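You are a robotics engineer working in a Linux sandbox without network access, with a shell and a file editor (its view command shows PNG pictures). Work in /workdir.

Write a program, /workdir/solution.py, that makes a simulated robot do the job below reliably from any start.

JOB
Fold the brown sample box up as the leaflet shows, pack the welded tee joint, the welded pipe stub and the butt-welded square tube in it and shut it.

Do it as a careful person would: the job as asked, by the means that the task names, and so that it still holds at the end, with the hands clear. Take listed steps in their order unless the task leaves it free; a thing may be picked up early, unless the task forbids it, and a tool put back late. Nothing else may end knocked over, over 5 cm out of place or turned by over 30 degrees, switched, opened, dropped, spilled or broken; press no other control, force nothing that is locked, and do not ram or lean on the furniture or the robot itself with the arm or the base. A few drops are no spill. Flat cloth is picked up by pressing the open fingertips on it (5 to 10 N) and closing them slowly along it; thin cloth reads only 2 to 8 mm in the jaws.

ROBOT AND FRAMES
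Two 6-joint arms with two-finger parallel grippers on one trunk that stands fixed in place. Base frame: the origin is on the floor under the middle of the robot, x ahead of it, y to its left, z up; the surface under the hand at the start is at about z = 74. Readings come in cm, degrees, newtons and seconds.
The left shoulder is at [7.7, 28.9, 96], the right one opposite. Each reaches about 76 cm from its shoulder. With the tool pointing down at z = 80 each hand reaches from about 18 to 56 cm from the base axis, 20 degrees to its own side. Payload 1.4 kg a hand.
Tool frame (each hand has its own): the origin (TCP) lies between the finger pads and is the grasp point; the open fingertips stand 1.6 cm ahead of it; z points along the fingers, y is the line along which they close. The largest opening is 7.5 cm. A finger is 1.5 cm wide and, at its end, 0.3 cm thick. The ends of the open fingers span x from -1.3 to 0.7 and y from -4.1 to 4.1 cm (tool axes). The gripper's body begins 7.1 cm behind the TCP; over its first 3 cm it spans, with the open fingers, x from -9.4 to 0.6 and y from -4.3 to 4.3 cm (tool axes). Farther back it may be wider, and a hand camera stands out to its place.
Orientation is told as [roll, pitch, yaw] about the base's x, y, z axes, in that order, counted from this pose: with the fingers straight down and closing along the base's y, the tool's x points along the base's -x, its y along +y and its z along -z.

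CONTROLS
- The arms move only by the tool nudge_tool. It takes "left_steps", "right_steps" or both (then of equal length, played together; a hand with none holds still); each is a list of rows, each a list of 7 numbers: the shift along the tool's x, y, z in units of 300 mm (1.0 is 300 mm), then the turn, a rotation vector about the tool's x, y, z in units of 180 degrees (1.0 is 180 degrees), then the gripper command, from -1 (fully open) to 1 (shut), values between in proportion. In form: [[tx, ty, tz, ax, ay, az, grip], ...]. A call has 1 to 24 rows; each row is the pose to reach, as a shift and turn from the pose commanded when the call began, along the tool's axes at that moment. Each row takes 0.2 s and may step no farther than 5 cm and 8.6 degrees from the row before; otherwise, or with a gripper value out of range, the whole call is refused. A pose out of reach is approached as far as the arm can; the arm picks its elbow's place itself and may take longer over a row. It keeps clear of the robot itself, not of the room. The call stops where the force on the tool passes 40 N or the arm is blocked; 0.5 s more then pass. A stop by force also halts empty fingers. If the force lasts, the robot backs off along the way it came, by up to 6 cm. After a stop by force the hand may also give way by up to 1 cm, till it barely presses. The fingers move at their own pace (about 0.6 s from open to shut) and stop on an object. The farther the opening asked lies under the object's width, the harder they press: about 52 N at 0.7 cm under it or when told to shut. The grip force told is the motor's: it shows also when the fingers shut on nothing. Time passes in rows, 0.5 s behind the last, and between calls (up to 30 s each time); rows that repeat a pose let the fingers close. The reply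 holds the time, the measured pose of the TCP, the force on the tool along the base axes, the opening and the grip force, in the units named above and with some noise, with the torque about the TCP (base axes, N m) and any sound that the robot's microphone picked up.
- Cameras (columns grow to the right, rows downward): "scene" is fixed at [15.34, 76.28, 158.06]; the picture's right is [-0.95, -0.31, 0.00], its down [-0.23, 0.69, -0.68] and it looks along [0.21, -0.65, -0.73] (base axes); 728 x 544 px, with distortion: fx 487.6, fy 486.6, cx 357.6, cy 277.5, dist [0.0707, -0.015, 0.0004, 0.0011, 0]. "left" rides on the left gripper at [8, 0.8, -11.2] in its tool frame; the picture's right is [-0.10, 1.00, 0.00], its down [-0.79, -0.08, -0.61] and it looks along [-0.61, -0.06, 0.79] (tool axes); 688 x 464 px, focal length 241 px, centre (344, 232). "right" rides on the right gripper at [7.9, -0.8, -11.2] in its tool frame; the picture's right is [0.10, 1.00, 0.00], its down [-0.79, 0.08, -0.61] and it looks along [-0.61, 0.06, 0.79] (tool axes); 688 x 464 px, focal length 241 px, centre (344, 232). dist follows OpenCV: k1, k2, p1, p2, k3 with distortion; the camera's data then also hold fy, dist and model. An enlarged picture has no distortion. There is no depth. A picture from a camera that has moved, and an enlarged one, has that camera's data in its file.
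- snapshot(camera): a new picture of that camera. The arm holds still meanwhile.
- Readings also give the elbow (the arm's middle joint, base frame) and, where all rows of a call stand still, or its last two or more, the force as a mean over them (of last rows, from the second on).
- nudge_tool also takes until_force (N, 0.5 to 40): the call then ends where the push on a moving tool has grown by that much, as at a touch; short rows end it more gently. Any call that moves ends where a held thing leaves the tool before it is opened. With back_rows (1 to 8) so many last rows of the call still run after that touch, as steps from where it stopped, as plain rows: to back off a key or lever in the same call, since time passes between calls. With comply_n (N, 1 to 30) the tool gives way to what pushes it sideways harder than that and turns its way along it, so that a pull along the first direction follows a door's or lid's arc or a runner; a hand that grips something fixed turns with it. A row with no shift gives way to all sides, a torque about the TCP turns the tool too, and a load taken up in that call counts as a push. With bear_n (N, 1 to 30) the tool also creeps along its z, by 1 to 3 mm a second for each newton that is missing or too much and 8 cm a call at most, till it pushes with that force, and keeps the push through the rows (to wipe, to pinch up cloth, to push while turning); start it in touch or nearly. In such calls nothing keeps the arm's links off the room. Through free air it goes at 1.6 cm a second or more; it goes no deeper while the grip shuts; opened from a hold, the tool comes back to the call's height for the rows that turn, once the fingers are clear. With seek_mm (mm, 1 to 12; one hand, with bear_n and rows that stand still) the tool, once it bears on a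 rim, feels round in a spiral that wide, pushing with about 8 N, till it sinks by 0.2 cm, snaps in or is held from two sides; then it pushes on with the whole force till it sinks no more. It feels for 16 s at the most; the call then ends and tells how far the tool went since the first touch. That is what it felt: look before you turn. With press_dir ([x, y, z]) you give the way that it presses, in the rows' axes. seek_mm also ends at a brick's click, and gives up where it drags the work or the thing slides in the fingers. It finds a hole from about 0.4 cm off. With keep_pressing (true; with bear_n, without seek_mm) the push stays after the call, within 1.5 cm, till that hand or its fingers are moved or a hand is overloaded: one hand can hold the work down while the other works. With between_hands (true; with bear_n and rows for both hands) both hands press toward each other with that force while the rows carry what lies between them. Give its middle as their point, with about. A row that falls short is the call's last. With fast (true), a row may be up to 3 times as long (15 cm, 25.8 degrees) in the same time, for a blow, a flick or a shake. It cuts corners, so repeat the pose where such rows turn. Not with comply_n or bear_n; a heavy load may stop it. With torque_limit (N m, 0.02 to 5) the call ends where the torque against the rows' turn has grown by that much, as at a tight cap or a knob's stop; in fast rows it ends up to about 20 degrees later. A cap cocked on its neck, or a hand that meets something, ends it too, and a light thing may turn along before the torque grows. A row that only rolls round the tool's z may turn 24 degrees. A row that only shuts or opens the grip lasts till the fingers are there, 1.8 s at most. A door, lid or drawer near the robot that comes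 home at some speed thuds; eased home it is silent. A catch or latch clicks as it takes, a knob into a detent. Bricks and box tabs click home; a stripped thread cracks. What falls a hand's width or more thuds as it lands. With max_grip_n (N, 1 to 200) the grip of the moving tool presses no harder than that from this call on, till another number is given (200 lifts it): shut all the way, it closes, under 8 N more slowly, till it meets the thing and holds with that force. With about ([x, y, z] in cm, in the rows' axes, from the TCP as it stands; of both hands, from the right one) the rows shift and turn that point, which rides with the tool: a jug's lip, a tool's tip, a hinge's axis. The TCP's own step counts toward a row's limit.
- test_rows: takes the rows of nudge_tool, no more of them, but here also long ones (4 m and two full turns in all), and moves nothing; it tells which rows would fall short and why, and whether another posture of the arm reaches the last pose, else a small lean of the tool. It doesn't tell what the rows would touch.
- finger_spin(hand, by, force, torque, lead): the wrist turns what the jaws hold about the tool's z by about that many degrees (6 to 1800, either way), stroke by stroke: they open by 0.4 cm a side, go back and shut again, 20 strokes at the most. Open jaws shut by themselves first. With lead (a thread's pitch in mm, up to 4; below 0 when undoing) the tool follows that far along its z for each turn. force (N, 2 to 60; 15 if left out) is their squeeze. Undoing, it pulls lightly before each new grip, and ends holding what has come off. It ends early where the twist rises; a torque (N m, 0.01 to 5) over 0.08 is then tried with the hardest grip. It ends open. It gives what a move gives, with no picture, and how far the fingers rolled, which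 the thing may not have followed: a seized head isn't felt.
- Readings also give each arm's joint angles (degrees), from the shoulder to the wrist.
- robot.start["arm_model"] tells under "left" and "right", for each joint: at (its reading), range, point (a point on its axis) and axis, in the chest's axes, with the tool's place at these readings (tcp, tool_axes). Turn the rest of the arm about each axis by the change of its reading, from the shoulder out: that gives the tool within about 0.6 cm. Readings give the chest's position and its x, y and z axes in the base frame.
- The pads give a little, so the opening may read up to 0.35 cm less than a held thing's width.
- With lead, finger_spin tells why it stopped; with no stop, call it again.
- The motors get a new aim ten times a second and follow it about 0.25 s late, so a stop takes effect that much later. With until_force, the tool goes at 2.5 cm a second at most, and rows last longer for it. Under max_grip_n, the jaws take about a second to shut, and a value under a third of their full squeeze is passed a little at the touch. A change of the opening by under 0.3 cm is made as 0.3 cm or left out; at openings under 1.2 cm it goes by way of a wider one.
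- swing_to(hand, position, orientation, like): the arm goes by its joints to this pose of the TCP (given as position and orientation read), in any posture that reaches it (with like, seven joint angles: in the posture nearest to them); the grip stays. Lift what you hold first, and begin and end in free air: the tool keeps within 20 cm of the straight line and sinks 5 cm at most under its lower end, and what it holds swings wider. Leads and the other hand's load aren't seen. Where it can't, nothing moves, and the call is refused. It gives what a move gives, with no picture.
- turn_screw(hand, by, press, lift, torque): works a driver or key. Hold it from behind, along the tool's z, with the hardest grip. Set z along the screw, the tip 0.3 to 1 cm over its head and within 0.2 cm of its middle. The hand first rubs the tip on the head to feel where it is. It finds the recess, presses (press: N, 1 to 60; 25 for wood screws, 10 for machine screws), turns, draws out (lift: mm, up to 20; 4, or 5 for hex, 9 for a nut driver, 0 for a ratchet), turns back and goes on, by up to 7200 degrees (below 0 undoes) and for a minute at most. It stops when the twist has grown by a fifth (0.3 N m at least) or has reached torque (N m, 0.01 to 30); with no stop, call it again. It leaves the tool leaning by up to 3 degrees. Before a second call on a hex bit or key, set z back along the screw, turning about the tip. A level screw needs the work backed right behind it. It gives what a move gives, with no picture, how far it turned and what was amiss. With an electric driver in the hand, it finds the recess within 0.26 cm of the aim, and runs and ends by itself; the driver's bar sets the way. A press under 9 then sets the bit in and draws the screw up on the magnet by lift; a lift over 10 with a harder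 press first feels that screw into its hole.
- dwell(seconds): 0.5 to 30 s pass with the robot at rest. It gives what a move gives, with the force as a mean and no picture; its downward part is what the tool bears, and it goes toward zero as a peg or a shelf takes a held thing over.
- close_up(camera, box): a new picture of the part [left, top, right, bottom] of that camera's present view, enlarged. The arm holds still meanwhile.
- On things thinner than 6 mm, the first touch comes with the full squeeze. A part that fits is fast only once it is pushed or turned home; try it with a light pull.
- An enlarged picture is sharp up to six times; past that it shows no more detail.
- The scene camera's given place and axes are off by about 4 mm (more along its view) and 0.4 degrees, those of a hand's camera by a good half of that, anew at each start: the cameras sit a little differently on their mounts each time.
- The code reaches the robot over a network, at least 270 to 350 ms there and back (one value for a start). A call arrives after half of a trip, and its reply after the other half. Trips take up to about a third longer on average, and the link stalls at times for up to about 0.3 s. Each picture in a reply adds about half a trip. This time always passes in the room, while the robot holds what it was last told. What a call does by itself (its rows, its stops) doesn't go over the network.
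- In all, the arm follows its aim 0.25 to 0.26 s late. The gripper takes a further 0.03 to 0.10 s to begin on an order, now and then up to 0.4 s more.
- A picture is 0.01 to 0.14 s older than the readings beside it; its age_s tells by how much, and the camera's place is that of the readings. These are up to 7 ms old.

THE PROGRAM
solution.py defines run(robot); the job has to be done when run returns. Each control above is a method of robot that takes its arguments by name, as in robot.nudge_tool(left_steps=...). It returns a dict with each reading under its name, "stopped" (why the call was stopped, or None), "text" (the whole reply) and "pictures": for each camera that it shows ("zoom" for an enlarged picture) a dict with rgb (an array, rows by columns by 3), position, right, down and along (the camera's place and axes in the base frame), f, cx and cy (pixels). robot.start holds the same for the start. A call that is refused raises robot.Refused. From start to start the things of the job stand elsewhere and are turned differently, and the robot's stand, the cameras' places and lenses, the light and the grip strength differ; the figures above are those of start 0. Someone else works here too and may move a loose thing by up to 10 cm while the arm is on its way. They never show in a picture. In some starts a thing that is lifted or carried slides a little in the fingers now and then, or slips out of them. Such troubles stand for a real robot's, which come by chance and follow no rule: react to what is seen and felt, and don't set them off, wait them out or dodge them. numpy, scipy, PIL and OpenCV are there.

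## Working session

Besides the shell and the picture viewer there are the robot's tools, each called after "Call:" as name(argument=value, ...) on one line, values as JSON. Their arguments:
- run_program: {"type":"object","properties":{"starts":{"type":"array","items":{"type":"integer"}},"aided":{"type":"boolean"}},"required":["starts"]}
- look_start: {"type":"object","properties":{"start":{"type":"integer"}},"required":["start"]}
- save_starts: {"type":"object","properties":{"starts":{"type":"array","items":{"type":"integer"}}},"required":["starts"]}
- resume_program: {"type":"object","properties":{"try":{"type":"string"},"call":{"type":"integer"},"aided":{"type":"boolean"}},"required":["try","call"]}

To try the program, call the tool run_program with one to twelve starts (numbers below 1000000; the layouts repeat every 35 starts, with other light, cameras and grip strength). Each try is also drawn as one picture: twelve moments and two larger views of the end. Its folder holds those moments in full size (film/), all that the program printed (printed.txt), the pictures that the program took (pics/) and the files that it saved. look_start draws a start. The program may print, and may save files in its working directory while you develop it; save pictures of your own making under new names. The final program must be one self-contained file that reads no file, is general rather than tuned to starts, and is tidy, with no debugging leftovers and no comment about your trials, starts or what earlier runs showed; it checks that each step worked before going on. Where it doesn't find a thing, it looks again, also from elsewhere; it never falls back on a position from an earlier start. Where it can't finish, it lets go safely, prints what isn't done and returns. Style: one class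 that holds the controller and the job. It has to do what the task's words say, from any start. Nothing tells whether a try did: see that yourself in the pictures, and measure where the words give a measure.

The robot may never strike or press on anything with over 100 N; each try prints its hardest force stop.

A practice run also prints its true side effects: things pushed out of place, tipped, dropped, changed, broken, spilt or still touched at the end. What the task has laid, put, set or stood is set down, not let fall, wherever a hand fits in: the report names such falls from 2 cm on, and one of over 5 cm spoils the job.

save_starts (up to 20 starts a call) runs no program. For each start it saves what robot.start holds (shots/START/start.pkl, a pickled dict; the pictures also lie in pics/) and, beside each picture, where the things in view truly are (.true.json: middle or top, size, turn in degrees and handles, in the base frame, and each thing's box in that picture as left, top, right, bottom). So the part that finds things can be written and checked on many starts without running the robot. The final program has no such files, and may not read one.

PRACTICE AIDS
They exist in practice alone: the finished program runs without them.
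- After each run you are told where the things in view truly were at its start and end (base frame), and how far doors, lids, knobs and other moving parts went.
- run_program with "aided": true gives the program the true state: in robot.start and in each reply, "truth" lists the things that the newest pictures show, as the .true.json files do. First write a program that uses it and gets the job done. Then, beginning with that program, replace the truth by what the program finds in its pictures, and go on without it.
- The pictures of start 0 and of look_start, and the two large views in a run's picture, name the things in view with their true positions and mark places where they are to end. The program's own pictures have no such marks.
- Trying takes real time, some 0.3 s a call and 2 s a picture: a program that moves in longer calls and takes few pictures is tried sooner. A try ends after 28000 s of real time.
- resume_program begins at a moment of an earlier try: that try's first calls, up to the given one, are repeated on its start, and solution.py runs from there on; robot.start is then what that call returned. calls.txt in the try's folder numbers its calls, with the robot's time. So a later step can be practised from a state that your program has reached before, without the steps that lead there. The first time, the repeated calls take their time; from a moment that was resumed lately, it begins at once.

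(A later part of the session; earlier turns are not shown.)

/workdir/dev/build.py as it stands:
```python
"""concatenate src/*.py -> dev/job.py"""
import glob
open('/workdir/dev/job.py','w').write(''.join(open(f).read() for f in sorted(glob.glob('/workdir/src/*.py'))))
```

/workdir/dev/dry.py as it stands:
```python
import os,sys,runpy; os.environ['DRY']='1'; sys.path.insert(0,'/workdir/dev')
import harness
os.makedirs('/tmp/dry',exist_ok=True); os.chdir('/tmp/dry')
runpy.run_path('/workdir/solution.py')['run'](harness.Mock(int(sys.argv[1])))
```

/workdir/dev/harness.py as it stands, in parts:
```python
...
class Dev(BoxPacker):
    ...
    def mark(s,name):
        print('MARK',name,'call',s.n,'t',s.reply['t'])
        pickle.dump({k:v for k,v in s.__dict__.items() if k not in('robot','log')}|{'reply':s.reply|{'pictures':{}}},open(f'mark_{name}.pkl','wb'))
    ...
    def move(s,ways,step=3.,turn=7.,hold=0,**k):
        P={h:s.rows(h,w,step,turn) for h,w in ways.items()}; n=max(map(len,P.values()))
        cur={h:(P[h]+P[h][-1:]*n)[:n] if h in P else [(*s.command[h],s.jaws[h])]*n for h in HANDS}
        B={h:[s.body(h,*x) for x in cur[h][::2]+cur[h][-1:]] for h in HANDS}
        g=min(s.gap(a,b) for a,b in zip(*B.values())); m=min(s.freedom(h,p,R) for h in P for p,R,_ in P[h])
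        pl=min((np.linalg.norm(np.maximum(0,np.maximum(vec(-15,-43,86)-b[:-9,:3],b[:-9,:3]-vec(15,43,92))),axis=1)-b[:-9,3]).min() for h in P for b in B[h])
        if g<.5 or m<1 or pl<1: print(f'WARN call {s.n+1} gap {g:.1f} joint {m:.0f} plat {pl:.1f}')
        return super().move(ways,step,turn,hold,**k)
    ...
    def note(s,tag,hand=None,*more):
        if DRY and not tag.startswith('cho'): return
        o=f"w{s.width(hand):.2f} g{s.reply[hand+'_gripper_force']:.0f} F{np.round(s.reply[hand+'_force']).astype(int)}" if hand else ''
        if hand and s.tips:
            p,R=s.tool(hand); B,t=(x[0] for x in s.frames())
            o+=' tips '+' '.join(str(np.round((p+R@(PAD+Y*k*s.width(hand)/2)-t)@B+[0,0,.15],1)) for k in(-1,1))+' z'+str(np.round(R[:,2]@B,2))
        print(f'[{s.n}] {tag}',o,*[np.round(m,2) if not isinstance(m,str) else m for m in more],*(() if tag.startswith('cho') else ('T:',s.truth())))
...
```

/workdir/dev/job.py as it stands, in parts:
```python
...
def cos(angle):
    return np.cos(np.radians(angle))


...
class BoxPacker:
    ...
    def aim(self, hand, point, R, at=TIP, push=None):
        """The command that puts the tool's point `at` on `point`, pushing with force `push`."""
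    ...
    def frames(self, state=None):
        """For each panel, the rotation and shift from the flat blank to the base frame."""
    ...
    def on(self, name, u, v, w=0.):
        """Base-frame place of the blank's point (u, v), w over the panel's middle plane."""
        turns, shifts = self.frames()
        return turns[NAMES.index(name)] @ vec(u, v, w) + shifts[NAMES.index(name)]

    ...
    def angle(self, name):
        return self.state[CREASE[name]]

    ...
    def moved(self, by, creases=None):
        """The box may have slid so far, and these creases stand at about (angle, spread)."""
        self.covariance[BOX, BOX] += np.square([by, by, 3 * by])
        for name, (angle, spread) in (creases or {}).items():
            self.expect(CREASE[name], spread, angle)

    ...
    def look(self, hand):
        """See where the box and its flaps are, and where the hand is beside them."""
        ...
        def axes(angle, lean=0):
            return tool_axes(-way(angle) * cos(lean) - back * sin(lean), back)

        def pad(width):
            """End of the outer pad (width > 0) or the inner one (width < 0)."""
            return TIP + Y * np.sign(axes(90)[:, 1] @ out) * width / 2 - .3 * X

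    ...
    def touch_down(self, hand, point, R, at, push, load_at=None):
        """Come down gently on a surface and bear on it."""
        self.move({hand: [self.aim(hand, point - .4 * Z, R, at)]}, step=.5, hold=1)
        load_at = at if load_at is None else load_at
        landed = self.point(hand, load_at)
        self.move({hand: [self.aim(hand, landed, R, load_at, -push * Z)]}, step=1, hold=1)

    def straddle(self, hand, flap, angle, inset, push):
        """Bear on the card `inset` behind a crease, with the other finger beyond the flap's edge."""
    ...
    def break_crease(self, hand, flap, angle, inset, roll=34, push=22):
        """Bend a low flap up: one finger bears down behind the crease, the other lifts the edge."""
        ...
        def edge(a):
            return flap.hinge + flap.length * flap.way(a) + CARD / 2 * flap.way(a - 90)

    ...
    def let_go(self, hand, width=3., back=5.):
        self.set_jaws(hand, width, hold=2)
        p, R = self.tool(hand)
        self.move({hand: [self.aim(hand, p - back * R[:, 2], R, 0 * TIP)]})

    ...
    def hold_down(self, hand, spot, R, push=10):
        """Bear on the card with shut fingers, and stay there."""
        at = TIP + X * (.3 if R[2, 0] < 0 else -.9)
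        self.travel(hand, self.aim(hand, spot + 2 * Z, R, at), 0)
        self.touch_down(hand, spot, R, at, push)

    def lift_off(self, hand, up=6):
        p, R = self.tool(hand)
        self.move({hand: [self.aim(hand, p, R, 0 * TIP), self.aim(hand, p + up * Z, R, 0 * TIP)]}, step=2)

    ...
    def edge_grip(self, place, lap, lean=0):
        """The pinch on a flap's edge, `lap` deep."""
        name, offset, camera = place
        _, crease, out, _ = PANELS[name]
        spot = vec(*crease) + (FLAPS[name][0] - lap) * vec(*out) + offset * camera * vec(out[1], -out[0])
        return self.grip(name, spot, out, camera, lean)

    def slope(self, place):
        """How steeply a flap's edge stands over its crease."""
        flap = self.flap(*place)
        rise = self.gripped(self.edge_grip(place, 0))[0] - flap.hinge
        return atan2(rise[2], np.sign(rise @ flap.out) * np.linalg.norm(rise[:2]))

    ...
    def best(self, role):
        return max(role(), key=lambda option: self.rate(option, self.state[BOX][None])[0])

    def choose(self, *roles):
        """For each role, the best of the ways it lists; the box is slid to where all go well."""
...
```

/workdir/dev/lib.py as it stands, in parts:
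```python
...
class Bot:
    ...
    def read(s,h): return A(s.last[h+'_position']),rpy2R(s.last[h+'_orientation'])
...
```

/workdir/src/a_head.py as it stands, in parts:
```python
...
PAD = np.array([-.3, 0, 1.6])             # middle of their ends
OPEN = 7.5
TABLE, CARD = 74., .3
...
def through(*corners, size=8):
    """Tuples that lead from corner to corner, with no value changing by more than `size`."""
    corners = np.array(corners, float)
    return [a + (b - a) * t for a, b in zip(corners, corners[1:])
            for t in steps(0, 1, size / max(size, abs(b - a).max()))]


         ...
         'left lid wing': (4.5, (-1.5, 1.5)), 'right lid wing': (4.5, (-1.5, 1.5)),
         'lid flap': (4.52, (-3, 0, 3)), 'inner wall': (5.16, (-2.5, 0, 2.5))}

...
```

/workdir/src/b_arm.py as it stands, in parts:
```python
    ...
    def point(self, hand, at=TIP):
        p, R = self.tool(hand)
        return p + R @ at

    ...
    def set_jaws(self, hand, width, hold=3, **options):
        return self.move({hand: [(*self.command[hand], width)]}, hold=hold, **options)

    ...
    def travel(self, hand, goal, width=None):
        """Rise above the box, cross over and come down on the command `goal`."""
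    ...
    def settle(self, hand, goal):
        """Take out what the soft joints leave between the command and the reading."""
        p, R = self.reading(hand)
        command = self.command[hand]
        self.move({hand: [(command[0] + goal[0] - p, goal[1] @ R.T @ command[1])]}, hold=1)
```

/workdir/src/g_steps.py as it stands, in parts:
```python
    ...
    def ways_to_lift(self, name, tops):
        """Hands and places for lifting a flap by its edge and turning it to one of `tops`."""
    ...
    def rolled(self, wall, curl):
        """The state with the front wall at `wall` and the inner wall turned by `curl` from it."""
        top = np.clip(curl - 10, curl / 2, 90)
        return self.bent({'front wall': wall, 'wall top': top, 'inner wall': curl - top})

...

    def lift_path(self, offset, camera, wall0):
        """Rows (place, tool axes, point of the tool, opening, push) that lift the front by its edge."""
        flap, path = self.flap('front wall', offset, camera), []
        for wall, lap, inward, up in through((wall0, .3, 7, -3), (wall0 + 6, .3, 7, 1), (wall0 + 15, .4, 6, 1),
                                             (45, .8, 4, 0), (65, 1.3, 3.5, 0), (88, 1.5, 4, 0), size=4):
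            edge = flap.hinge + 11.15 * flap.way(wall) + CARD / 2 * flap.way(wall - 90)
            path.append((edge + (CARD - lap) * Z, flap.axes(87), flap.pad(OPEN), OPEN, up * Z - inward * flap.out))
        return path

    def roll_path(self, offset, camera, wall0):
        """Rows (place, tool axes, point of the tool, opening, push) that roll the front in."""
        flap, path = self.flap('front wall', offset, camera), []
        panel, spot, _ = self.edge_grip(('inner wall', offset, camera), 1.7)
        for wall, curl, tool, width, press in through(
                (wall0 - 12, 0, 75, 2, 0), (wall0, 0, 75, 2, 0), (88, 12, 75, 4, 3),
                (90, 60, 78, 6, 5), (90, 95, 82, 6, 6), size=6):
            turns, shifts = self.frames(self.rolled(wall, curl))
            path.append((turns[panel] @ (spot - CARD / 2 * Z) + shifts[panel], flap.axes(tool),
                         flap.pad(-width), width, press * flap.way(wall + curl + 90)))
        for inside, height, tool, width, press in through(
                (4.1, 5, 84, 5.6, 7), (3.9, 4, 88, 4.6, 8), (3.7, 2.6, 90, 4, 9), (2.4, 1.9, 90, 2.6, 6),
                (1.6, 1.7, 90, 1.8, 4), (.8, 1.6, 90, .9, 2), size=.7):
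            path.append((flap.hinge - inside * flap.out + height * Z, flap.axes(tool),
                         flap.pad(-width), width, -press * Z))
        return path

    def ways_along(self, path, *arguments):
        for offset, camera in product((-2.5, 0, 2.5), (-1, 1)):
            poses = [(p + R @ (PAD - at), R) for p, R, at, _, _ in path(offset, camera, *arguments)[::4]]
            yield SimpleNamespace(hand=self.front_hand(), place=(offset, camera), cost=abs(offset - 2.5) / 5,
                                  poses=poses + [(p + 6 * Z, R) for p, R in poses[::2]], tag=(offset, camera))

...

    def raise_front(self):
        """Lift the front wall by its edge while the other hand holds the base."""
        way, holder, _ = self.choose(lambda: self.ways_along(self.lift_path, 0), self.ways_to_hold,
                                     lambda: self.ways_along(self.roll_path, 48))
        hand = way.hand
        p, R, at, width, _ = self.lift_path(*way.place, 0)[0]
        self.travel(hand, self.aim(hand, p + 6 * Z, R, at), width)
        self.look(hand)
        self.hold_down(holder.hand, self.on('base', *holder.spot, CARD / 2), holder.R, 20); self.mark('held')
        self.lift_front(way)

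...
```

```bash
cd /workdir
python3 - <<'E'
s=open('src/a_head.py').read()
s=s.replace("""'inner wall': (5.16, (-2.5, 0, 2.5))}""","""'wall top': (5.84, (3.3,)), 'inner wall': (5.16, ())}""")
open('src/a_head.py','w').write(s)
s=open('src/g_steps.py').read()
a=s.index("    def lift_path"); b=s.index("    def roll_path")
s=s[:a]+'''    def lift_path(self, offset, camera, wall0, curl0):
        """Rows (place, tool axes, point of the tool, opening, push) that lift the front by its edge."""
        flap, path = self.flap('front wall', offset, camera), []
        panel, spot, _ = self.edge_grip(('inner wall', offset, camera), 0)
        for wall, curl, lap, tool, width, inward, up in through(
                (wall0, curl0, 1.2, 86, 6, 6, -1), (wall0 + 10, curl0 + 12, 1.2, 68, 6, 6, 1),
                (45, curl0 + 12, 1.5, 68, 5, 4, 0), (88, curl0 + 12, 1.8, 87, 4, 4, 0), size=5):
            turns, shifts = self.frames(self.rolled(wall, curl))
            tip = turns[panel] @ (spot - CARD / 2 * Z) + shifts[panel] - lap * flap.way(tool)
            tip[2] = max(tip[2], TABLE)
            path.append((tip, flap.axes(tool), flap.pad(width), width, up * Z - inward * flap.out))
        return path

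'''+s[b:]
s=s.replace("""        for offset, camera in product((-2.5, 0, 2.5), (-1, 1)):
            poses = [(p + R @ (PAD - at), R)""","""        for offset, camera in product((0, 2.5), (-1, 1)):
            poses = [(p + R @ (PAD - at), R)""")
s=s.replace("top = np.clip(curl - 10, curl / 2, 90)","top = min(.85 * curl, 90)")
s=s.replace("def roll_path(self, offset, camera, wall0):","def roll_path(self, offset, camera, wall0, curl0):")
s=s.replace("(wall0 - 12, 0, 75, 2, 0), (wall0, 0, 75, 2, 0), (88, 12, 75, 4, 3),","(wall0 - 12, curl0, 75, 2, 0), (wall0, curl0, 75, 2, 0), (88, curl0 + 12, 75, 4, 3),")
a=s.index("    def raise_front")
s=s[:a]+'''    def curl(self):
        return self.angle('wall top') + self.angle('inner wall')

    def crease_front(self):
        """Bend the wall top's crease a little, so that a finger fits under the front's edge."""
        way, = self.choose(lambda: self.ways_to_lift('wall top', (90,)))
        hand, place = way.hand, way.place
        flap = self.flap(*place)
        self.travel(hand, self.aim(hand, flap.hinge + 2 * flap.out + 7 * Z, flap.axes(90)), OPEN)
        self.look(hand)
        for _ in range(4):
            if self.slope(place) >= 9:
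                return
            self.break_crease(hand, self.flap(*place), self.slope(place), 1.1, 28)
            self.moved(.6, {'wall top': (self.angle('wall top') + 8, 8)})
            self.look(hand)
            self.note('broken')

    def raise_front(self):
        """Lift the front wall by its edge while the other hand holds the base."""
        way, holder, _ = self.choose(lambda: self.ways_along(self.lift_path, 0, 12), self.ways_to_hold,
                                     lambda: self.ways_along(self.roll_path, 48, 15))
        hand = way.hand
        p, R, at, width, _ = self.lift_path(*way.place, 0, 12)[0]
        self.travel(hand, self.aim(hand, p + 6 * Z, R, at), width)
        self.look(hand)
        self.hold_down(holder.hand, self.on('base', *holder.spot, CARD / 2), holder.R, 20); self.mark('held')
        self.lift_front(way)

    def lift_front(self, way):
        hand, flap = way.hand, self.flap('front wall', *way.place)
        path = self.lift_path(*way.place, self.angle('front wall'), self.curl())
        p, R, at, width, _ = path[0]
        start = p + .8 * flap.out
        near = self.aim(hand, start + 1.3 * Z, R, at)
        self.move({hand: [near]}, step=1.5, hold=1)
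        self.settle(hand, near)
        self.touch_down(hand, start, R, at, 2); self.note('down', hand)
        commands = self.commands(hand, path)
        self.move({hand: commands[:1]}, step=.7, hold=2); self.note('against', hand)
        for part in np.array_split(np.arange(1, len(path)), 4):
            self.move({hand: [commands[i] for i in part]}, hold=0); self.note('lift', hand)
        self.move({hand: [self.aim(hand, p, R, at) for p, R, at, _, _ in path[:-12:-2]]})
        self.lift_off(hand, 5)
        self.moved(.7, {'front wall': (40, 20), 'wall top': (self.angle('wall top'), 5)})
        self.look(hand); self.note('raised')

    def roll_front(self):
        angles = self.angle('front wall'), self.curl()
        way = self.best(lambda: self.ways_along(self.roll_path, *angles))
        hand = way.hand
        path = self.commands(hand, self.roll_path(*way.place, *angles))
        self.travel(hand, path[0][:2], path[0][2])
        for part in np.array_split(np.arange(1, len(path)), 10):
            self.move({hand: [path[i] for i in part]}, hold=0); self.note('roll', hand)
        self.set_jaws(hand, 0); self.note('squeezed', hand); self.mark('sq')
        self.let_go(hand, 3.5, 6); self.note('done')
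'''
open('src/g_steps.py','w').write(s)
E
cat > solution.py <<'E'
import sys; sys.path.insert(0,'/workdir/dev')
from harness import *
def run(robot):
    b=Dev(robot,('050_start27','ears'))
    b.crease_front(); b.mark('creased'); b.tips=True
    if b.curl()<6: return
    b.raise_front(); b.mark('raised')
    if b.angle('front wall')<30: return
    b.roll_front()
E
python3 dev/dry.py 27 2>&1 | tail -12
```

```text
[137] choose  8.67 8.67 [37.94 24.81 -7.08]
[137] chose  left ('wall top', 3.3, 1, 90) 8.67
MARK creased call 158 t 302.6
[158] choose  -41.03 9.0 [33. 13. -0.]
[168] choose  9.0 9.0 [33. 13. -0.]
[168] chose  right (2.5, 1) 9.0
[168] chose  left (-1, 0, 30) 9.0
[168] chose  right (2.5, 1) 9.0
MARK held call 176 t 302.6
MARK raised call 189 t 302.6
MARK sq call 201 t 302.6
```

Call:
resume_program(try="050_start27", call=137, aided=true)

```text
start 27: the program ran to its end; ended at 373 s after 39 calls; force stops 0; side effects: none; picture: runs/058_start27/film.png
truly, at the start (base frame, cm): brown sample box middle [42.6, 14.8, 74.1], turned 8.0 degrees; welded tee joint middle [27.0, -19.1, 75.3], turned 24.0 degrees; brown sample box inside top [42.5, 15.0, 74.3], turned 8.0 degrees; welded pipe stub middle [38.2, -19.8, 75.3], turned 172.0 degrees; butt-welded square tube middle [48.7, -13.4, 75.2], turned 116.0 degrees; brown sample box inner wall middle [44.8, -2.3, 74.1], turned to -0.0 degrees (shut 90.0, open 0.0); brown sample box left front ear middle [31.4, 2.0, 74.1], turned to -0.0 degrees (shut 90.0, open 0.0); brown sample box wall top middle [44.4, 0.7, 74.1], turned to -0.0 degrees (shut 90.0, open 0.0); brown sample box left side middle [29.9, 13.2, 74.1], turned to 0.0 degrees (shut 90.0, open 0.0); brown sample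 box front wall middle [44.1, 3.6, 74.1], turned to -0.0 degrees (shut 90.0, open 0.0); brown sample box left back ear middle [28.4, 24.3, 74.1], turned to 0.0 degrees (shut 90.0, open 0.0); brown sample box back wall middle [41.1, 26.1, 74.1], turned to -0.0 degrees (shut 90.0, open 0.0); brown sample box right front ear middle [56.7, 5.4, 74.1], turned to -0.0 degrees (shut 90.0, open 0.0); brown sample box left lid wing middle [27.9, 35.6, 74.1], turned to 0.0 degrees (shut 90.0, open 0.0); brown sample box right side middle [55.3, 16.5, 74.1], turned to 0.0 degrees (shut 90.0, open 0.0); brown sample box lid middle [39.6, 36.8, 74.1], turned to 0.0 degrees (shut 90.0, open 0.0)
truly, at the end (base frame, cm): brown sample box middle [38.7, 25.7, 74.2], turned -8.0 degrees; welded tee joint middle [27.0, -19.1, 75.3], turned 24.0 degrees; brown sample box inside top [38.7, 25.9, 74.3], turned -8.0 degrees; welded pipe stub middle [38.2, -19.8, 75.3], turned 172.0 degrees; butt-welded square tube middle [48.7, -13.4, 75.2], turned 116.0 degrees; brown sample box inner wall middle [36.2, 8.7, 74.5], turned to -0.1 degrees (shut 90.0, open 0.0); brown sample box wall top middle [36.6, 11.6, 74.2], turned to 5.6 degrees (shut 90.0, open 0.0); brown sample box front wall middle [37.0, 14.5, 74.2], turned to -0.0 degrees (shut 90.0, open 0.0); brown sample box left front ear middle [29.9, 18.1, 77.1], turned to 80.6 degrees (shut 90.0, open 0.0); brown sample box right front ear middle [44.9, 15.9, 77.1], turned to 80.6 degrees (shut 90.0, open 0.0); brown sample box left side middle [28.3, 27.2, 76.8], turned to 83.1 degrees (shut 90.0, open 0.0); brown sample box right side middle [49.0, 24.2, 76.8], turned to 83.1 degrees (shut 90.0, open 0.0); brown sample box left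 back ear middle [32.4, 35.6, 77.1], turned to 80.3 degrees (shut 90.0, open 0.0); brown sample box right back ear middle [47.5, 33.3, 77.1], turned to 80.5 degrees (shut 90.0, open 0.0); brown sample box back wall middle [40.3, 36.9, 74.2], turned to 0.0 degrees (shut 90.0, open 0.0); sample box leaflet middle [69.3, 19.0, 87.3], turned -86.0 degrees
truly, parts that move: brown sample box inner wall turns from 90 (shut) to 0 (open) degrees: -0 at the start, -0.8 to -0 on the way, -0.1 at the end; brown sample box left front ear turns from 90 (shut) to 0 (open) degrees: -0 at the start, -0 to 81.2 on the way, 80.6 at the end; brown sample box wall top turns from 90 (shut) to 0 (open) degrees: -0 at the start, -0 to 5.6 on the way, 5.6 at the end; brown sample box left side turns from 90 (shut) to 0 (open) degrees: 0 at the start, 0 to 83.2 on the way, 83.1 at the end; brown sample box front wall turns from 90 (shut) to 0 (open) degrees: -0 at the start, -0.1 to 0.2 on the way, -0 at the end; brown sample box left back ear turns from 90 (shut) to 0 (open) degrees: 0 at the start, 0 to 81 on the way, 80.3 at the end; brown sample box back wall turns from 90 (shut) to 0 (open) degrees: -0 at the start, -0.2 to -0 on the way, 0 at the end; brown sample box right front ear turns from 90 (shut) to 0 (open) degrees: -0 at the start, -0 to 81.3 on the way, 80.6 at the end
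[137] choose  8.67 8.67 [37.94 24.81 -7.08]
[137] chose  left ('wall top', 3.3, 1, 90) 8.67
[145] closed w6.73 g10 F[ 1 -5 21] T: LS=83 LFE=81 LBE=81 RS=83 RFE=81 RBE=81 |38.3,24.4,-7
[146] rolled w5.38 g0 F[ 2 -4  8] T: WT=4 LS=83 LFE=81 LBE=81 RS=83 RFE=81 RBE=81 |38.3,24.8,-7
[149] broken  T: WT=4 LS=83 LFE=81 LBE=81 RS=83 RFE=81 RBE=81 |38.3,24.9,-7
[154] closed w6.86 g8 F[ 1 -4 21] T: WT=4 LS=83 LFE=81 LBE=81 RS=83 RFE=81 RBE=81 |38.3,24.7,-7
[155] rolled w5.40 g0 F[ 3 -2 10] T: WT=4 LS=83 LFE=81 LBE=81 RS=83 RFE=81 RBE=81 |38.5,25.0,-8
[158] broken  T: WT=4 LS=83 LFE=81 LBE=81 RS=83 RFE=81 RBE=81 |38.5,25.1,-8
[163] closed w6.92 g10 F[ 1 -4 23] T: WT=4 LS=83 LFE=81 LBE=81 RS=83 RFE=81 RBE=81 |38.5,24.9,-8
[164] rolled w5.42 g0 F[-1 -2  9] T: WT=5 LS=83 LFE=81 LBE=80 RS=83 RFE=81 RBE=80 |38.6,25.4,-8
[167] broken  T: WT=5 LS=83 LFE=81 LBE=80 RS=83 RFE=81 RBE=80 |38.6,25.5,-8
[172] closed w6.59 g7 F[ 1 -4 20] T: WT=5 LS=83 LFE=81 LBE=80 RS=83 RFE=81 RBE=80 |38.6,25.3,-8
[173] rolled w5.38 g0 F[ 0 -2 10] T: WT=6 LS=83 LFE=81 LBE=80 RS=83 RFE=81 RBE=80 |38.7,25.7,-8
[176] broken  T: WT=6 LS=83 LFE=81 LBE=80 RS=83 RFE=81 RBE=80 |38.7,25.7,-8
MARK creased call 176 t 371.2
```

```bash
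cd /workdir && cat > solution.py <<'E'
import sys; sys.path.insert(0,'/workdir/dev')
from harness import *
def run(robot):
    b=Dev(robot,('050_start27','ears')); b.tips=True
    hand,place='left',('wall top',3.3,1)
    flap=b.flap(*place)
    b.travel(hand,b.aim(hand,flap.hinge+2*flap.out+7*Z,flap.axes(90)),OPEN); b.look(hand); b.mark('above')
    for k in range(2):
        flap=b.flap(*place); angle=b.slope(place); print('angle',angle)
        push,roll=22,28
        width,pivot=b.straddle(hand,flap,angle,1.1,push); b.note('down',hand)
        reach,force=flap.length*cos(angle),-Z*push-5*flap.out
        b.move({hand:[(*b.aim(hand,pivot+.2*w*flap.out,flap.axes(86),flap.pad(-.6*w),force),w) for w in (width,reach-.1)]},hold=5,max_grip_n=12.5)
        width=b.width(hand); b.note('closed',hand)
        pivot=b.point(hand,flap.pad(-width))
        for a in np.linspace(-4,roll,8)[1:]:
            b.move({hand:[(*b.aim(hand,pivot,flap.axes(90+a),flap.pad(-width+a/130),force*np.interp(a,[14,40],[1,.7])),reach-.5)]},turn=8); b.note(f'a{a:.0f}',hand)
        pivot,width=b.point(hand,flap.pad(-b.width(hand))),min(OPEN,width+1)
        b.move({hand:[(*b.aim(hand,pivot,flap.axes(90+roll/2),flap.pad(-width),-2*Z),width),b.aim(hand,pivot+6*Z,flap.axes(90),flap.pad(-width))]},max_grip_n=200)
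        b.moved(.6,{'wall top':(8,8)}); b.look(hand)
E
python3 dev/dry.py 27 2>&1 | tail -12
```

```text
MARK above call 140 t 302.6
angle 0.14582050084673923
angle 8.112215433824852
```

Call:
resume_program(try="050_start27", call=137, aided=true)

```text
start 27: the program ran to its end; ended at 354 s after 33 calls; force stops 0; side effects: none; picture: runs/059_start27/film.png
truly, at the start (base frame, cm): brown sample box middle [42.6, 14.8, 74.1], turned 8.0 degrees; welded tee joint middle [27.0, -19.1, 75.3], turned 24.0 degrees; brown sample box inside top [42.5, 15.0, 74.3], turned 8.0 degrees; welded pipe stub middle [38.2, -19.8, 75.3], turned 172.0 degrees; butt-welded square tube middle [48.7, -13.4, 75.2], turned 116.0 degrees; brown sample box inner wall middle [44.8, -2.3, 74.1], turned to -0.0 degrees (shut 90.0, open 0.0); brown sample box left front ear middle [31.4, 2.0, 74.1], turned to -0.0 degrees (shut 90.0, open 0.0); brown sample box wall top middle [44.4, 0.7, 74.1], turned to -0.0 degrees (shut 90.0, open 0.0); brown sample box left side middle [29.9, 13.2, 74.1], turned to 0.0 degrees (shut 90.0, open 0.0); brown sample box front wall middle [44.1, 3.6, 74.1], turned to -0.0 degrees (shut 90.0, open 0.0); brown sample box left back ear middle [28.4, 24.3, 74.1], turned to 0.0 degrees (shut 90.0, open 0.0); brown sample box back wall middle [41.1, 26.1, 74.1], turned to -0.0 degrees (shut 90.0, open 0.0); brown sample box right front ear middle [56.7, 5.4, 74.1], turned to -0.0 degrees (shut 90.0, open 0.0); brown sample box left lid wing middle [27.9, 35.6, 74.1], turned to 0.0 degrees (shut 90.0, open 0.0); brown sample box right side middle [55.3, 16.5, 74.1], turned to 0.0 degrees (shut 90.0, open 0.0); brown sample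 box lid middle [39.6, 36.8, 74.1], turned to 0.0 degrees (shut 90.0, open 0.0)
truly, at the end (base frame, cm): brown sample box middle [38.5, 25.0, 74.2], turned -7.0 degrees; welded tee joint middle [27.0, -19.1, 75.3], turned 24.0 degrees; brown sample box inside top [38.5, 25.1, 74.3], turned -7.0 degrees; welded pipe stub middle [38.2, -19.8, 75.3], turned 172.0 degrees; butt-welded square tube middle [48.7, -13.4, 75.2], turned 116.0 degrees; brown sample box inner wall middle [36.2, 7.9, 74.5], turned to 2.0 degrees (shut 90.0, open 0.0); brown sample box wall top middle [36.6, 10.8, 74.2], turned to 4.4 degrees (shut 90.0, open 0.0); brown sample box front wall middle [37.0, 13.7, 74.2], turned to -0.2 degrees (shut 90.0, open 0.0); brown sample box left front ear middle [29.8, 17.2, 77.1], turned to 80.9 degrees (shut 90.0, open 0.0); brown sample box right front ear middle [44.9, 15.3, 77.1], turned to 80.8 degrees (shut 90.0, open 0.0); brown sample box left side middle [28.1, 26.3, 76.8], turned to 83.1 degrees (shut 90.0, open 0.0); brown sample box right side middle [48.9, 23.6, 76.8], turned to 83.2 degrees (shut 90.0, open 0.0); brown sample box left back ear middle [32.1, 34.7, 77.1], turned to 80.6 degrees (shut 90.0, open 0.0); brown sample box right back ear middle [47.1, 32.7, 77.1], turned to 80.7 degrees (shut 90.0, open 0.0); brown sample box back wall middle [39.9, 36.2, 74.1], turned to 0.0 degrees (shut 90.0, open 0.0); sample box leaflet middle [69.3, 19.0, 87.3], turned -86.0 degrees
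truly, parts that move: brown sample box inner wall turns from 90 (shut) to 0 (open) degrees: -0 at the start, -0 to 15.8 on the way, 2 at the end; brown sample box left front ear turns from 90 (shut) to 0 (open) degrees: -0 at the start, -0 to 81.2 on the way, 80.9 at the end; brown sample box wall top turns from 90 (shut) to 0 (open) degrees: -0 at the start, -0 to 18.9 on the way, 4.4 at the end; brown sample box left side turns from 90 (shut) to 0 (open) degrees: 0 at the start, 0 to 83.2 on the way, 83.1 at the end; brown sample box front wall turns from 90 (shut) to 0 (open) degrees: -0 at the start, -0.2 to 0.2 on the way, -0.2 at the end; brown sample box left back ear turns from 90 (shut) to 0 (open) degrees: 0 at the start, 0 to 81 on the way, 80.6 at the end; brown sample box back wall turns from 90 (shut) to 0 (open) degrees: -0 at the start, -0.2 to -0 on the way, 0 at the end; brown sample box right front ear turns from 90 (shut) to 0 (open) degrees: -0 at the start, -0 to 81.3 on the way, 80.8 at the end
,24.4,-7
[147] a5 w6.71 g9 F[ 3 -6 21] tips [ -3.1 -19.4   0.8] [ -3.3 -12.7   0.3] z[ 0.01 -0.08 -1.  ] T: WT=5 IW=5 LS=83 LFE=81 LBE=81 RS=83 RFE=81 RBE=81 |38.3,24.4,-7
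[148] a10 w6.67 g8 F[ 1 -7 20] tips [ -3.  -19.2   1.3] [ -3.3 -12.6   0.3] z[ 0.   -0.16 -0.99] T: WT=8 IW=7 LS=83 LFE=81 LBE=81 RS=83 RFE=81 RBE=81 |38.3,24.4,-7
[149] a14 w6.61 g13 F[ 1 -6 21] tips [ -3.  -19.    1.8] [ -3.2 -12.6   0.3] z[ 0.01 -0.23 -0.97] T: WT=10 IW=10 LS=83 LFE=81 LBE=81 RS=83 RFE=81 RBE=81 |38.3,24.4,-7
[150] a19 w6.55 g10 F[ 1 -5 22] tips [ -2.9 -18.9   2.4] [ -3.1 -12.7   0.3] z[ 0.01 -0.32 -0.95] T: WT=14 IW=13 LS=83 LFE=81 LBE=81 RS=83 RFE=81 RBE=81 |38.3,24.4,-7
[151] a23 w6.37 g8 F[ 1 -5 19] tips [ -2.9 -18.7   2.8] [ -3.1 -12.8   0.3] z[ 0.01 -0.39 -0.92] T: WT=17 IW=15 LS=83 LFE=81 LBE=81 RS=83 RFE=81 RBE=81 |38.3,24.4,-7
[152] a28 w5.53 g0 F[-1 -5 16] tips [ -3.  -17.8   2.8] [ -3.1 -12.9   0.3] z[ 0.01 -0.46 -0.89] T: WT=3 LS=83 LFE=81 LBE=81 RS=83 RFE=81 RBE=81 |38.3,24.6,-7
angle 3.1410296516428047
[159] down w7.41 g0 F[ 1  3 22] tips [ -3.3 -20.5   0.1] [ -3.3 -13.1   0.3] z[-0.01  0.04 -1.  ] T: WT=3 LS=83 LFE=81 LBE=81 RS=83 RFE=81 RBE=81 |38.3,24.6,-7
[160] closed w6.88 g10 F[ 0 -6 21] tips [ -3.1 -19.7  -0. ] [ -3.2 -12.9   0.3] z[ 0.    0.05 -1.  ] T: WT=3 LS=83 LFE=81 LBE=81 RS=83 RFE=81 RBE=81 |38.3,24.4,-7
[161] a1 w6.86 g9 F[-1 -4 22] tips [ -3.1 -19.8   0.4] [ -3.1 -12.9   0.3] z[ 0.   -0.01 -1.  ] T: WT=5 IW=2 LS=83 LFE=81 LBE=81 RS=83 RFE=81 RBE=81 |38.3,24.4,-7
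[162] a5 w6.84 g8 F[ 1 -6 21] tips [ -3.1 -19.7   0.8] [ -3.1 -12.9   0.3] z[ 0.   -0.08 -1.  ] T: WT=8 IW=5 LS=83 LFE=81 LBE=81 RS=83 RFE=81 RBE=81 |38.3,24.4,-7
[163] a10 w6.78 g14 F[ 0 -5 23] tips [ -3.1 -19.5   1.4] [ -3.1 -12.8   0.3] z[ 0.01 -0.17 -0.99] T: WT=11 IW=8 LS=83 LFE=81 LBE=81 RS=83 RFE=81 RBE=81 |38.3,24.4,-7
[164] a14 w6.75 g12 F[ 0 -8 21] tips [ -3.1 -19.3   1.9] [ -3.1 -12.8   0.3] z[ 0.   -0.24 -0.97] T: WT=14 IW=11 LS=83 LFE=81 LBE=81 RS=83 RFE=81 RBE=81 |38.3,24.4,-7
[165] a19 w6.69 g9 F[ 2 -6 19] tips [ -3.1 -19.1   2.4] [ -3.1 -12.8   0.3] z[ 0.   -0.32 -0.95] T: WT=17 IW=13 LS=83 LFE=81 LBE=81 RS=83 RFE=81 RBE=81 |38.3,24.4,-7
[166] a23 w6.35 g8 F[-1 -7 17] tips [ -3.  -19.    2.8] [ -3.  -13.1   0.3] z[ 0.01 -0.4  -0.92] T: WT=19 IW=16 LS=83 LFE=81 LBE=81 RS=83 RFE=81 RBE=81 |38.3,24.4,-7
[167] a28 w5.60 g9 F[ 2 -5 16] tips [ -3.  -18.4   3. ] [ -3.  -13.5   0.3] z[ 0.01 -0.47 -0.88] T: WT=18 IW=15 LS=83 LFE=81 LBE=81 RS=83 RFE=81 RBE=81 |38.4,24.9,-7
```

```bash
cd /workdir
sed -i 's/if self.slope(place) >= 9:/if self.slope(place) >= 2.5:/; s/(self.angle(.wall top.) + 8, 8)/(self.angle("wall top") + 3, 4)/' src/g_steps.py
sed -i 's/self.ways_along(self.lift_path, 0, 12)/self.ways_along(self.lift_path, 0, 4)/; s/self.lift_path(\*way.place, 0, 12)/self.lift_path(*way.place, 0, 4)/' src/g_steps.py
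cat > solution.py <<'E'
import sys; sys.path.insert(0,'/workdir/dev')
from harness import *
def run(robot):
    b=Dev(robot,('050_start27','ears'))
    b.crease_front(); b.mark('creased'); b.tips=True
    b.raise_front(); b.mark('raised')
    if b.angle('front wall')<30: return
    b.roll_front()
E
python3 dev/dry.py 27 2>&1 | tail -12
```

```text
[137] choose  8.67 8.67 [37.94 24.81 -7.08]
[137] chose  left ('wall top', 3.3, 1, 90) 8.67
MARK creased call 149 t 302.6
[149] choose  -35.95 8.48 [ 33.  19. -21.]
[159] choose  8.48 8.48 [ 33.  19. -21.]
[159] chose  right (2.5, -1) 8.48
[159] chose  left (-1, 0, 30) 9.0
[159] chose  right (2.5, -1) 8.51
MARK held call 168 t 302.6
MARK raised call 181 t 302.6
MARK sq call 193 t 302.6
```

Call:
resume_program(try="050_start27", call=137, aided=true)

```text
start 27: the program ran to its end; ended at 435 s after 67 calls; force stops 0; side effects: sample box is still touched; picture: runs/060_start27/film.png
truly, at the start (base frame, cm): brown sample box middle [42.6, 14.8, 74.1], turned 8.0 degrees; welded tee joint middle [27.0, -19.1, 75.3], turned 24.0 degrees; brown sample box inside top [42.5, 15.0, 74.3], turned 8.0 degrees; welded pipe stub middle [38.2, -19.8, 75.3], turned 172.0 degrees; butt-welded square tube middle [48.7, -13.4, 75.2], turned 116.0 degrees; brown sample box inner wall middle [44.8, -2.3, 74.1], turned to -0.0 degrees (shut 90.0, open 0.0); brown sample box left front ear middle [31.4, 2.0, 74.1], turned to -0.0 degrees (shut 90.0, open 0.0); brown sample box wall top middle [44.4, 0.7, 74.1], turned to -0.0 degrees (shut 90.0, open 0.0); brown sample box left side middle [29.9, 13.2, 74.1], turned to 0.0 degrees (shut 90.0, open 0.0); brown sample box front wall middle [44.1, 3.6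, 74.1], turned to -0.0 degrees (shut 90.0, open 0.0); brown sample box left back ear middle [28.4, 24.3, 74.1], turned to 0.0 degrees (shut 90.0, open 0.0); brown sample box back wall middle [41.1, 26.1, 74.1], turned to -0.0 degrees (shut 90.0, open 0.0); brown sample box right front ear middle [56.7, 5.4, 74.1], turned to -0.0 degrees (shut 90.0, open 0.0); brown sample box left lid wing middle [27.9, 35.6, 74.1], turned to 0.0 degrees (shut 90.0, open 0.0); brown sample box right side middle [55.3, 16.5, 74.1], turned to 0.0 degrees (shut 90.0, open 0.0); brown sample box lid middle [39.6, 36.8, 74.1], turned to 0.0 degrees (shut 90.0, open 0.0)
truly, at the end (base frame, cm): brown sample box middle [33.6, 19.0, 74.1], turned -21.0 degrees; welded tee joint middle [27.0, -19.1, 75.3], turned 24.0 degrees; brown sample box inside top [33.7, 19.2, 74.3], turned -21.0 degrees; butt-welded square tube middle [48.7, -13.4, 75.2], turned 116.0 degrees; brown sample box right front ear middle [37.8, 8.1, 77.2], turned to 81.1 degrees (shut 90.0, open 0.0); brown sample box front wall middle [29.7, 8.5, 75.0], turned to 18.6 degrees (shut 90.0, open 0.0); brown sample box back wall middle [37.6, 29.6, 74.1], turned to 0.1 degrees (shut 90.0, open 0.0); brown sample box left back ear middle [29.5, 30.0, 77.2], turned to 80.6 degrees (shut 90.0, open 0.0); brown sample box wall top middle [28.7, 5.9, 76.0], turned to 7.9 degrees (shut 90.0, open 0.0); brown sample box inner wall middle [27.8, 3.5, 77.4], turned to 1.0 degrees (shut 90.0, open 0.0); brown sample box left side middle [23.7, 22.7, 76.8], turned to 80.6 degrees (shut 90.0, open 0.0); brown sample box right back ear middle [43.9, 24.6, 77.2], turned to 80.8 degrees (shut 90.0, open 0.0); brown sample box left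 front ear middle [23.3, 13.5, 77.2], turned to 81.2 degrees (shut 90.0, open 0.0); brown sample box right side middle [43.5, 15.3, 76.8], turned to 80.7 degrees (shut 90.0, open 0.0); brown sample box lid middle [41.4, 39.7, 74.2], turned to -0.1 degrees (shut 90.0, open 0.0); brown sample box left lid wing middle [30.5, 44.2, 74.2], turned to 0.1 degrees (shut 90.0, open 0.0)
truly, parts that move: brown sample box inner wall turns from 90 (shut) to 0 (open) degrees: -0 at the start, -1 to 12.4 on the way, 1 at the end; brown sample box left front ear turns from 90 (shut) to 0 (open) degrees: -0 at the start, -0 to 94.3 on the way, 81.2 at the end; brown sample box wall top turns from 90 (shut) to 0 (open) degrees: -0 at the start, -0 to 24.3 on the way, 7.9 at the end; brown sample box left side turns from 90 (shut) to 0 (open) degrees: 0 at the start, 0 to 83.2 on the way, 80.6 at the end; brown sample box front wall turns from 90 (shut) to 0 (open) degrees: -0 at the start, -0.1 to 91.1 on the way, 18.6 at the end; brown sample box left back ear turns from 90 (shut) to 0 (open) degrees: 0 at the start, 0 to 81 on the way, 80.6 at the end; brown sample box back wall turns from 90 (shut) to 0 (open) degrees: -0 at the start, -0.3 to 0.1 on the way, 0.1 at the end; brown sample box right front ear turns from 90 (shut) to 0 (open) degrees: -0 at the start, -0 to 94.4 on the way, 81.1 at the end
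 -10   1] tips [  2.3 -10.1   9.8] [  2.3 -14.7   7.9] z[-0.    0.38 -0.92] T: FW=34 WT=24 IW=12 LS=83 LFE=81 LBE=81 RS=83 RFE=81 RBE=81 |33.6,19.0,-21
[185] lift w4.46 g1 F[-2 -3  0] tips [ 2.4 -4.9 11.4] [ 2.5 -9.1 10.2] z[ 0.01  0.28 -0.96] T: FW=76 WT=18 IW=8 LS=81 LFE=86 LBE=81 RS=81 RFE=86 RBE=81 |33.6,19.0,-21
[186] lift w3.90 g1 F[3 4 3] tips [ 2.4 -2.3 10.7] [ 2.5 -6.2 10.3] z[ 0.    0.11 -0.99] T: FW=91 WT=20 IW=9 LS=81 LFE=94 LBE=81 RS=81 RFE=94 RBE=81 |33.6,19.0,-21
[190] raised  T: FW=46 WT=9 IW=2 LS=81 LFE=81 LBE=81 RS=81 RFE=81 RBE=81 |33.6,19.0,-21
MARK raised call 190 t 408.2
[192] roll w2.85 g0 F[ 4  5 -1] tips [  2.7 -11.2   9.6] [  2.7 -13.9   8.8] z[ 0.01  0.28 -0.96] T: FW=35 WT=8 LS=81 LFE=81 LBE=81 RS=81 RFE=81 RBE=81 |33.6,19.0,-21
[193] roll w4.26 g0 F[ 0 -2  1] tips [ 2.3 -5.7 10.2] [ 2.4 -9.7  8.9] z[-0.    0.32 -0.95] T: FW=35 WT=8 LS=81 LFE=81 LBE=81 RS=81 RFE=81 RBE=81 |33.6,19.0,-21
[194] roll w5.45 g0 F[ 0 -1  0] tips [ 2.  -4.8  8.1] [  2.1 -10.1   6.7] z[-0.02  0.25 -0.97] T: FW=35 WT=8 LS=81 LFE=81 LBE=81 RS=81 RFE=81 RBE=81 |33.6,19.0,-21
[195] roll w6.02 g0 F[-5 -7  0] tips [ 1.9 -5.5  5.2] [  1.9 -11.4   4.3] z[-0.03  0.15 -0.99] T: FW=35 WT=8 LS=81 LFE=81 LBE=81 RS=81 RFE=81 RBE=81 |33.6,19.0,-21
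[196] roll w6.02 g0 F[0 0 2] tips [ 1.7 -6.6  3.1] [  1.7 -12.7   2.7] z[-0.04  0.06 -1.  ] T: FW=25 WT=8 LS=81 LFE=81 LBE=81 RS=81 RFE=81 RBE=81 |33.6,19.0,-21
[197] roll w4.94 g0 F[-1 -3  1] tips [ 1.6 -7.3  1.7] [  1.6 -12.3   2. ] z[-0.04 -0.04 -1.  ] T: FW=17 WT=8 LS=81 LFE=81 LBE=81 RS=81 RFE=81 RBE=81 |33.6,19.0,-21
[198] roll w4.37 g0 F[-4 -6  4] tips [ 1.6 -7.7  0.7] [  1.6 -12.    1.2] z[-0.05 -0.1  -0.99] T: FW=7 WT=8 LS=81 LFE=81 LBE=81 RS=81 RFE=81 RBE=81 |33.6,19.0,-21
[199] roll w3.19 g0 F[-2  0  6] tips [ 1.8 -8.   0.7] [  1.8 -11.1   1. ] z[-0.03 -0.09 -1.  ] T: FW=7 WT=8 LS=81 LFE=81 LBE=81 RS=81 RFE=81 RBE=81 |33.6,19.0,-20
[200] roll w2.05 g0 F[ 0 -1  2] tips [ 1.8 -8.3  0.7] [  1.8 -10.3   0.9] z[-0.02 -0.06 -1.  ] T: FW=5 WT=8 LS=81 LFE=81 LBE=81 RS=81 RFE=81 RBE=81 |33.6,19.0,-20
[201] roll w0.87 g0 F[ 4 10 -2] tips [ 2.  -8.6  1.1] [ 2.  -9.5  1.1] z[-0.02 -0.04 -1.  ] T: FW=16 WT=8 LS=81 LFE=81 LBE=81 RS=81 RFE=81 RBE=81 |33.6,19.0,-20
[202] squeezed w0.00 g40 F[0 1 0] tips [ 2.1 -8.8  0.9] [ 2.1 -8.8  0.9] z[-0.01 -0.02 -1.  ] T: FW=19 WT=8 LS=81 LFE=81 LBE=81 RS=81 RFE=81 RBE=81 |33.6,19.0,-20
MARK sq call 202 t 431.6
[204] done  T: FW=19 WT=8 LS=81 LFE=81 LBE=81 RS=81 RFE=81 RBE=81 |33.6,19.0,-21
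```

```bash
cd /workdir && head -22 runs/060_start27/printed.txt | cut -c1-200
```

```text
[137] choose  8.67 8.67 [37.94 24.81 -7.08]
[137] chose  left ('wall top', 3.3, 1, 90) 8.67
[145] closed w6.71 g9 F[ 0 -5 21] T: LS=83 LFE=81 LBE=81 RS=83 RFE=81 RBE=81 |38.2,24.4,-7
[146] rolled w5.24 g0 F[-2 -1 11] T: WT=4 LS=83 LFE=81 LBE=81 RS=83 RFE=81 RBE=81 |38.3,24.7,-7
[149] broken  T: WT=4 LS=83 LFE=81 LBE=81 RS=83 RFE=81 RBE=81 |38.3,24.7,-7
[154] closed w6.78 g8 F[ 1 -5 20] T: WT=4 LS=83 LFE=81 LBE=81 RS=83 RFE=81 RBE=81 |38.3,24.5,-7
[155] rolled w5.36 g0 F[-3 -1 11] T: WT=4 LS=83 LFE=81 LBE=81 RS=83 RFE=81 RBE=81 |38.4,24.8,-7
[158] broken  T: WT=4 LS=83 LFE=81 LBE=81 RS=83 RFE=81 RBE=81 |38.4,24.8,-7
MARK creased call 158 t 338.4
[158] choose  -38.49 8.48 [ 33.  19. -21.]
[163] pinched w0.21 g52 F[ 2 -1  0] tips [10.   0.   3.1] [10.3  0.   3.1] z[-0.04  0.   -1.  ] T: WT=4 LS=83 LFE=81 LBE=81 RS=88 RFE=81 RBE=81 |38.3,24.9,-7
[168] choose  8.26 8.26 [ 33.33  19.33 -20.69]
[168] chose  right (2.5, -1) 8.26
[168] chose  left (-1, 0, 30) 9.0
[168] chose  right (2.5, -1) 8.32
MARK held call 177 t 385.9
[181] down w6.00 g0 F[-1  0  1] tips [  2.5 -14.3   1.1] [  2.5 -20.3   0.2] z[ 0.    0.15 -0.99] T: WT=4 LS=83 LFE=81 LBE=81 RS=83 RFE=81 RBE=81 |33.6,19.0,-21
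[182] against w6.06 g2 F[-3 -6  2] tips [  2.1 -13.2   1.2] [  2.1 -19.2   0.2] z[-0.01  0.16 -0.99] T: WT=4 LS=83 LFE=81 LBE=81 RS=83 RFE=81 RBE=81 |33.6,19.0,-21
[183] lift w5.81 g2 F[-1 -4 -1] tips [  2.2 -12.7   6.2] [  2.2 -18.1   4. ] z[-0.01  0.38 -0.93] T: FW=9 WT=17 IW=9 LS=83 LFE=81 LBE=81 RS=83 RFE=81 RBE=81 |33.6,19.0,-21
[184] lift w5.04 g1 F[ -5 -10   1] tips [  2.3 -10.1   9.8] [  2.3 -14.7   7.9] z[-0.    0.38 -0.92] T: FW=34 WT=24 IW=12 LS=83 LFE=81 LBE=81 RS=83 RFE=81 RBE=81 |33.6,19.0,-21
[185] lift w4.46 g1 F[-2 -3  0] tips [ 2.4 -4.9 11.4] [ 2.5 -9.1 10.2] z[ 0.01  0.28 -0.96] T: FW=76 WT=18 IW=8 LS=81 LFE=86 LBE=81 RS=81 RFE=86 RBE=81 |33.6,19.0,-21
[186] lift w3.90 g1 F[3 4 3] tips [ 2.4 -2.3 10.7] [ 2.5 -6.2 10.3] z[ 0.    0.11 -0.99] T: FW=91 WT=20 IW=9 LS=81 LFE=94 LBE=81 RS=81 RFE=94 RBE=81 |33.6,19.0,-21
```

```bash
cd /workdir
python3 - <<'E'
s=open('src/g_steps.py').read()
a=s.index("        panel, spot, _ = self.edge_grip(('inner wall', offset, camera), 1.7)\n        for wall, curl, tool, width, press"); b=s.index("        for inside, height, tool")
s=s[:a]+'''        panel, spot, _ = self.edge_grip(('inner wall', offset, camera), 0)
        for wall, curl, away, tool, width, press in through(
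                (wall0, curl0, 2.2, 72, 2, 0), (wall0, curl0, .4, 72, 2, 0), (88, curl0 + 12, .3, 72, 4, 3),
                (90, 60, 0, 78, 6, 7), (90, 95, 0, 82, 6, 6), size=6):
            turns, shifts = self.frames(self.rolled(wall, curl))
            tip = turns[panel] @ (spot - CARD / 2 * Z) + shifts[panel] - 1.7 * flap.way(max(wall + curl, 86))
            path.append((tip + away * flap.out, flap.axes(tool), flap.pad(-width), width,
                         press * flap.way(wall + curl + 90)))
'''+s[b:]
open('src/g_steps.py','w').write(s)
E
cat > solution.py <<'E'
import sys; sys.path.insert(0,'/workdir/dev')
from harness import *
def run(robot):
    b=Dev(robot,('060_start27','raised')); b.tips=True
    b.roll_front()
E
python3 dev/dry.py 27 2>&1 | tail -12
```

```text
MARK sq call 202 t 408.2
```

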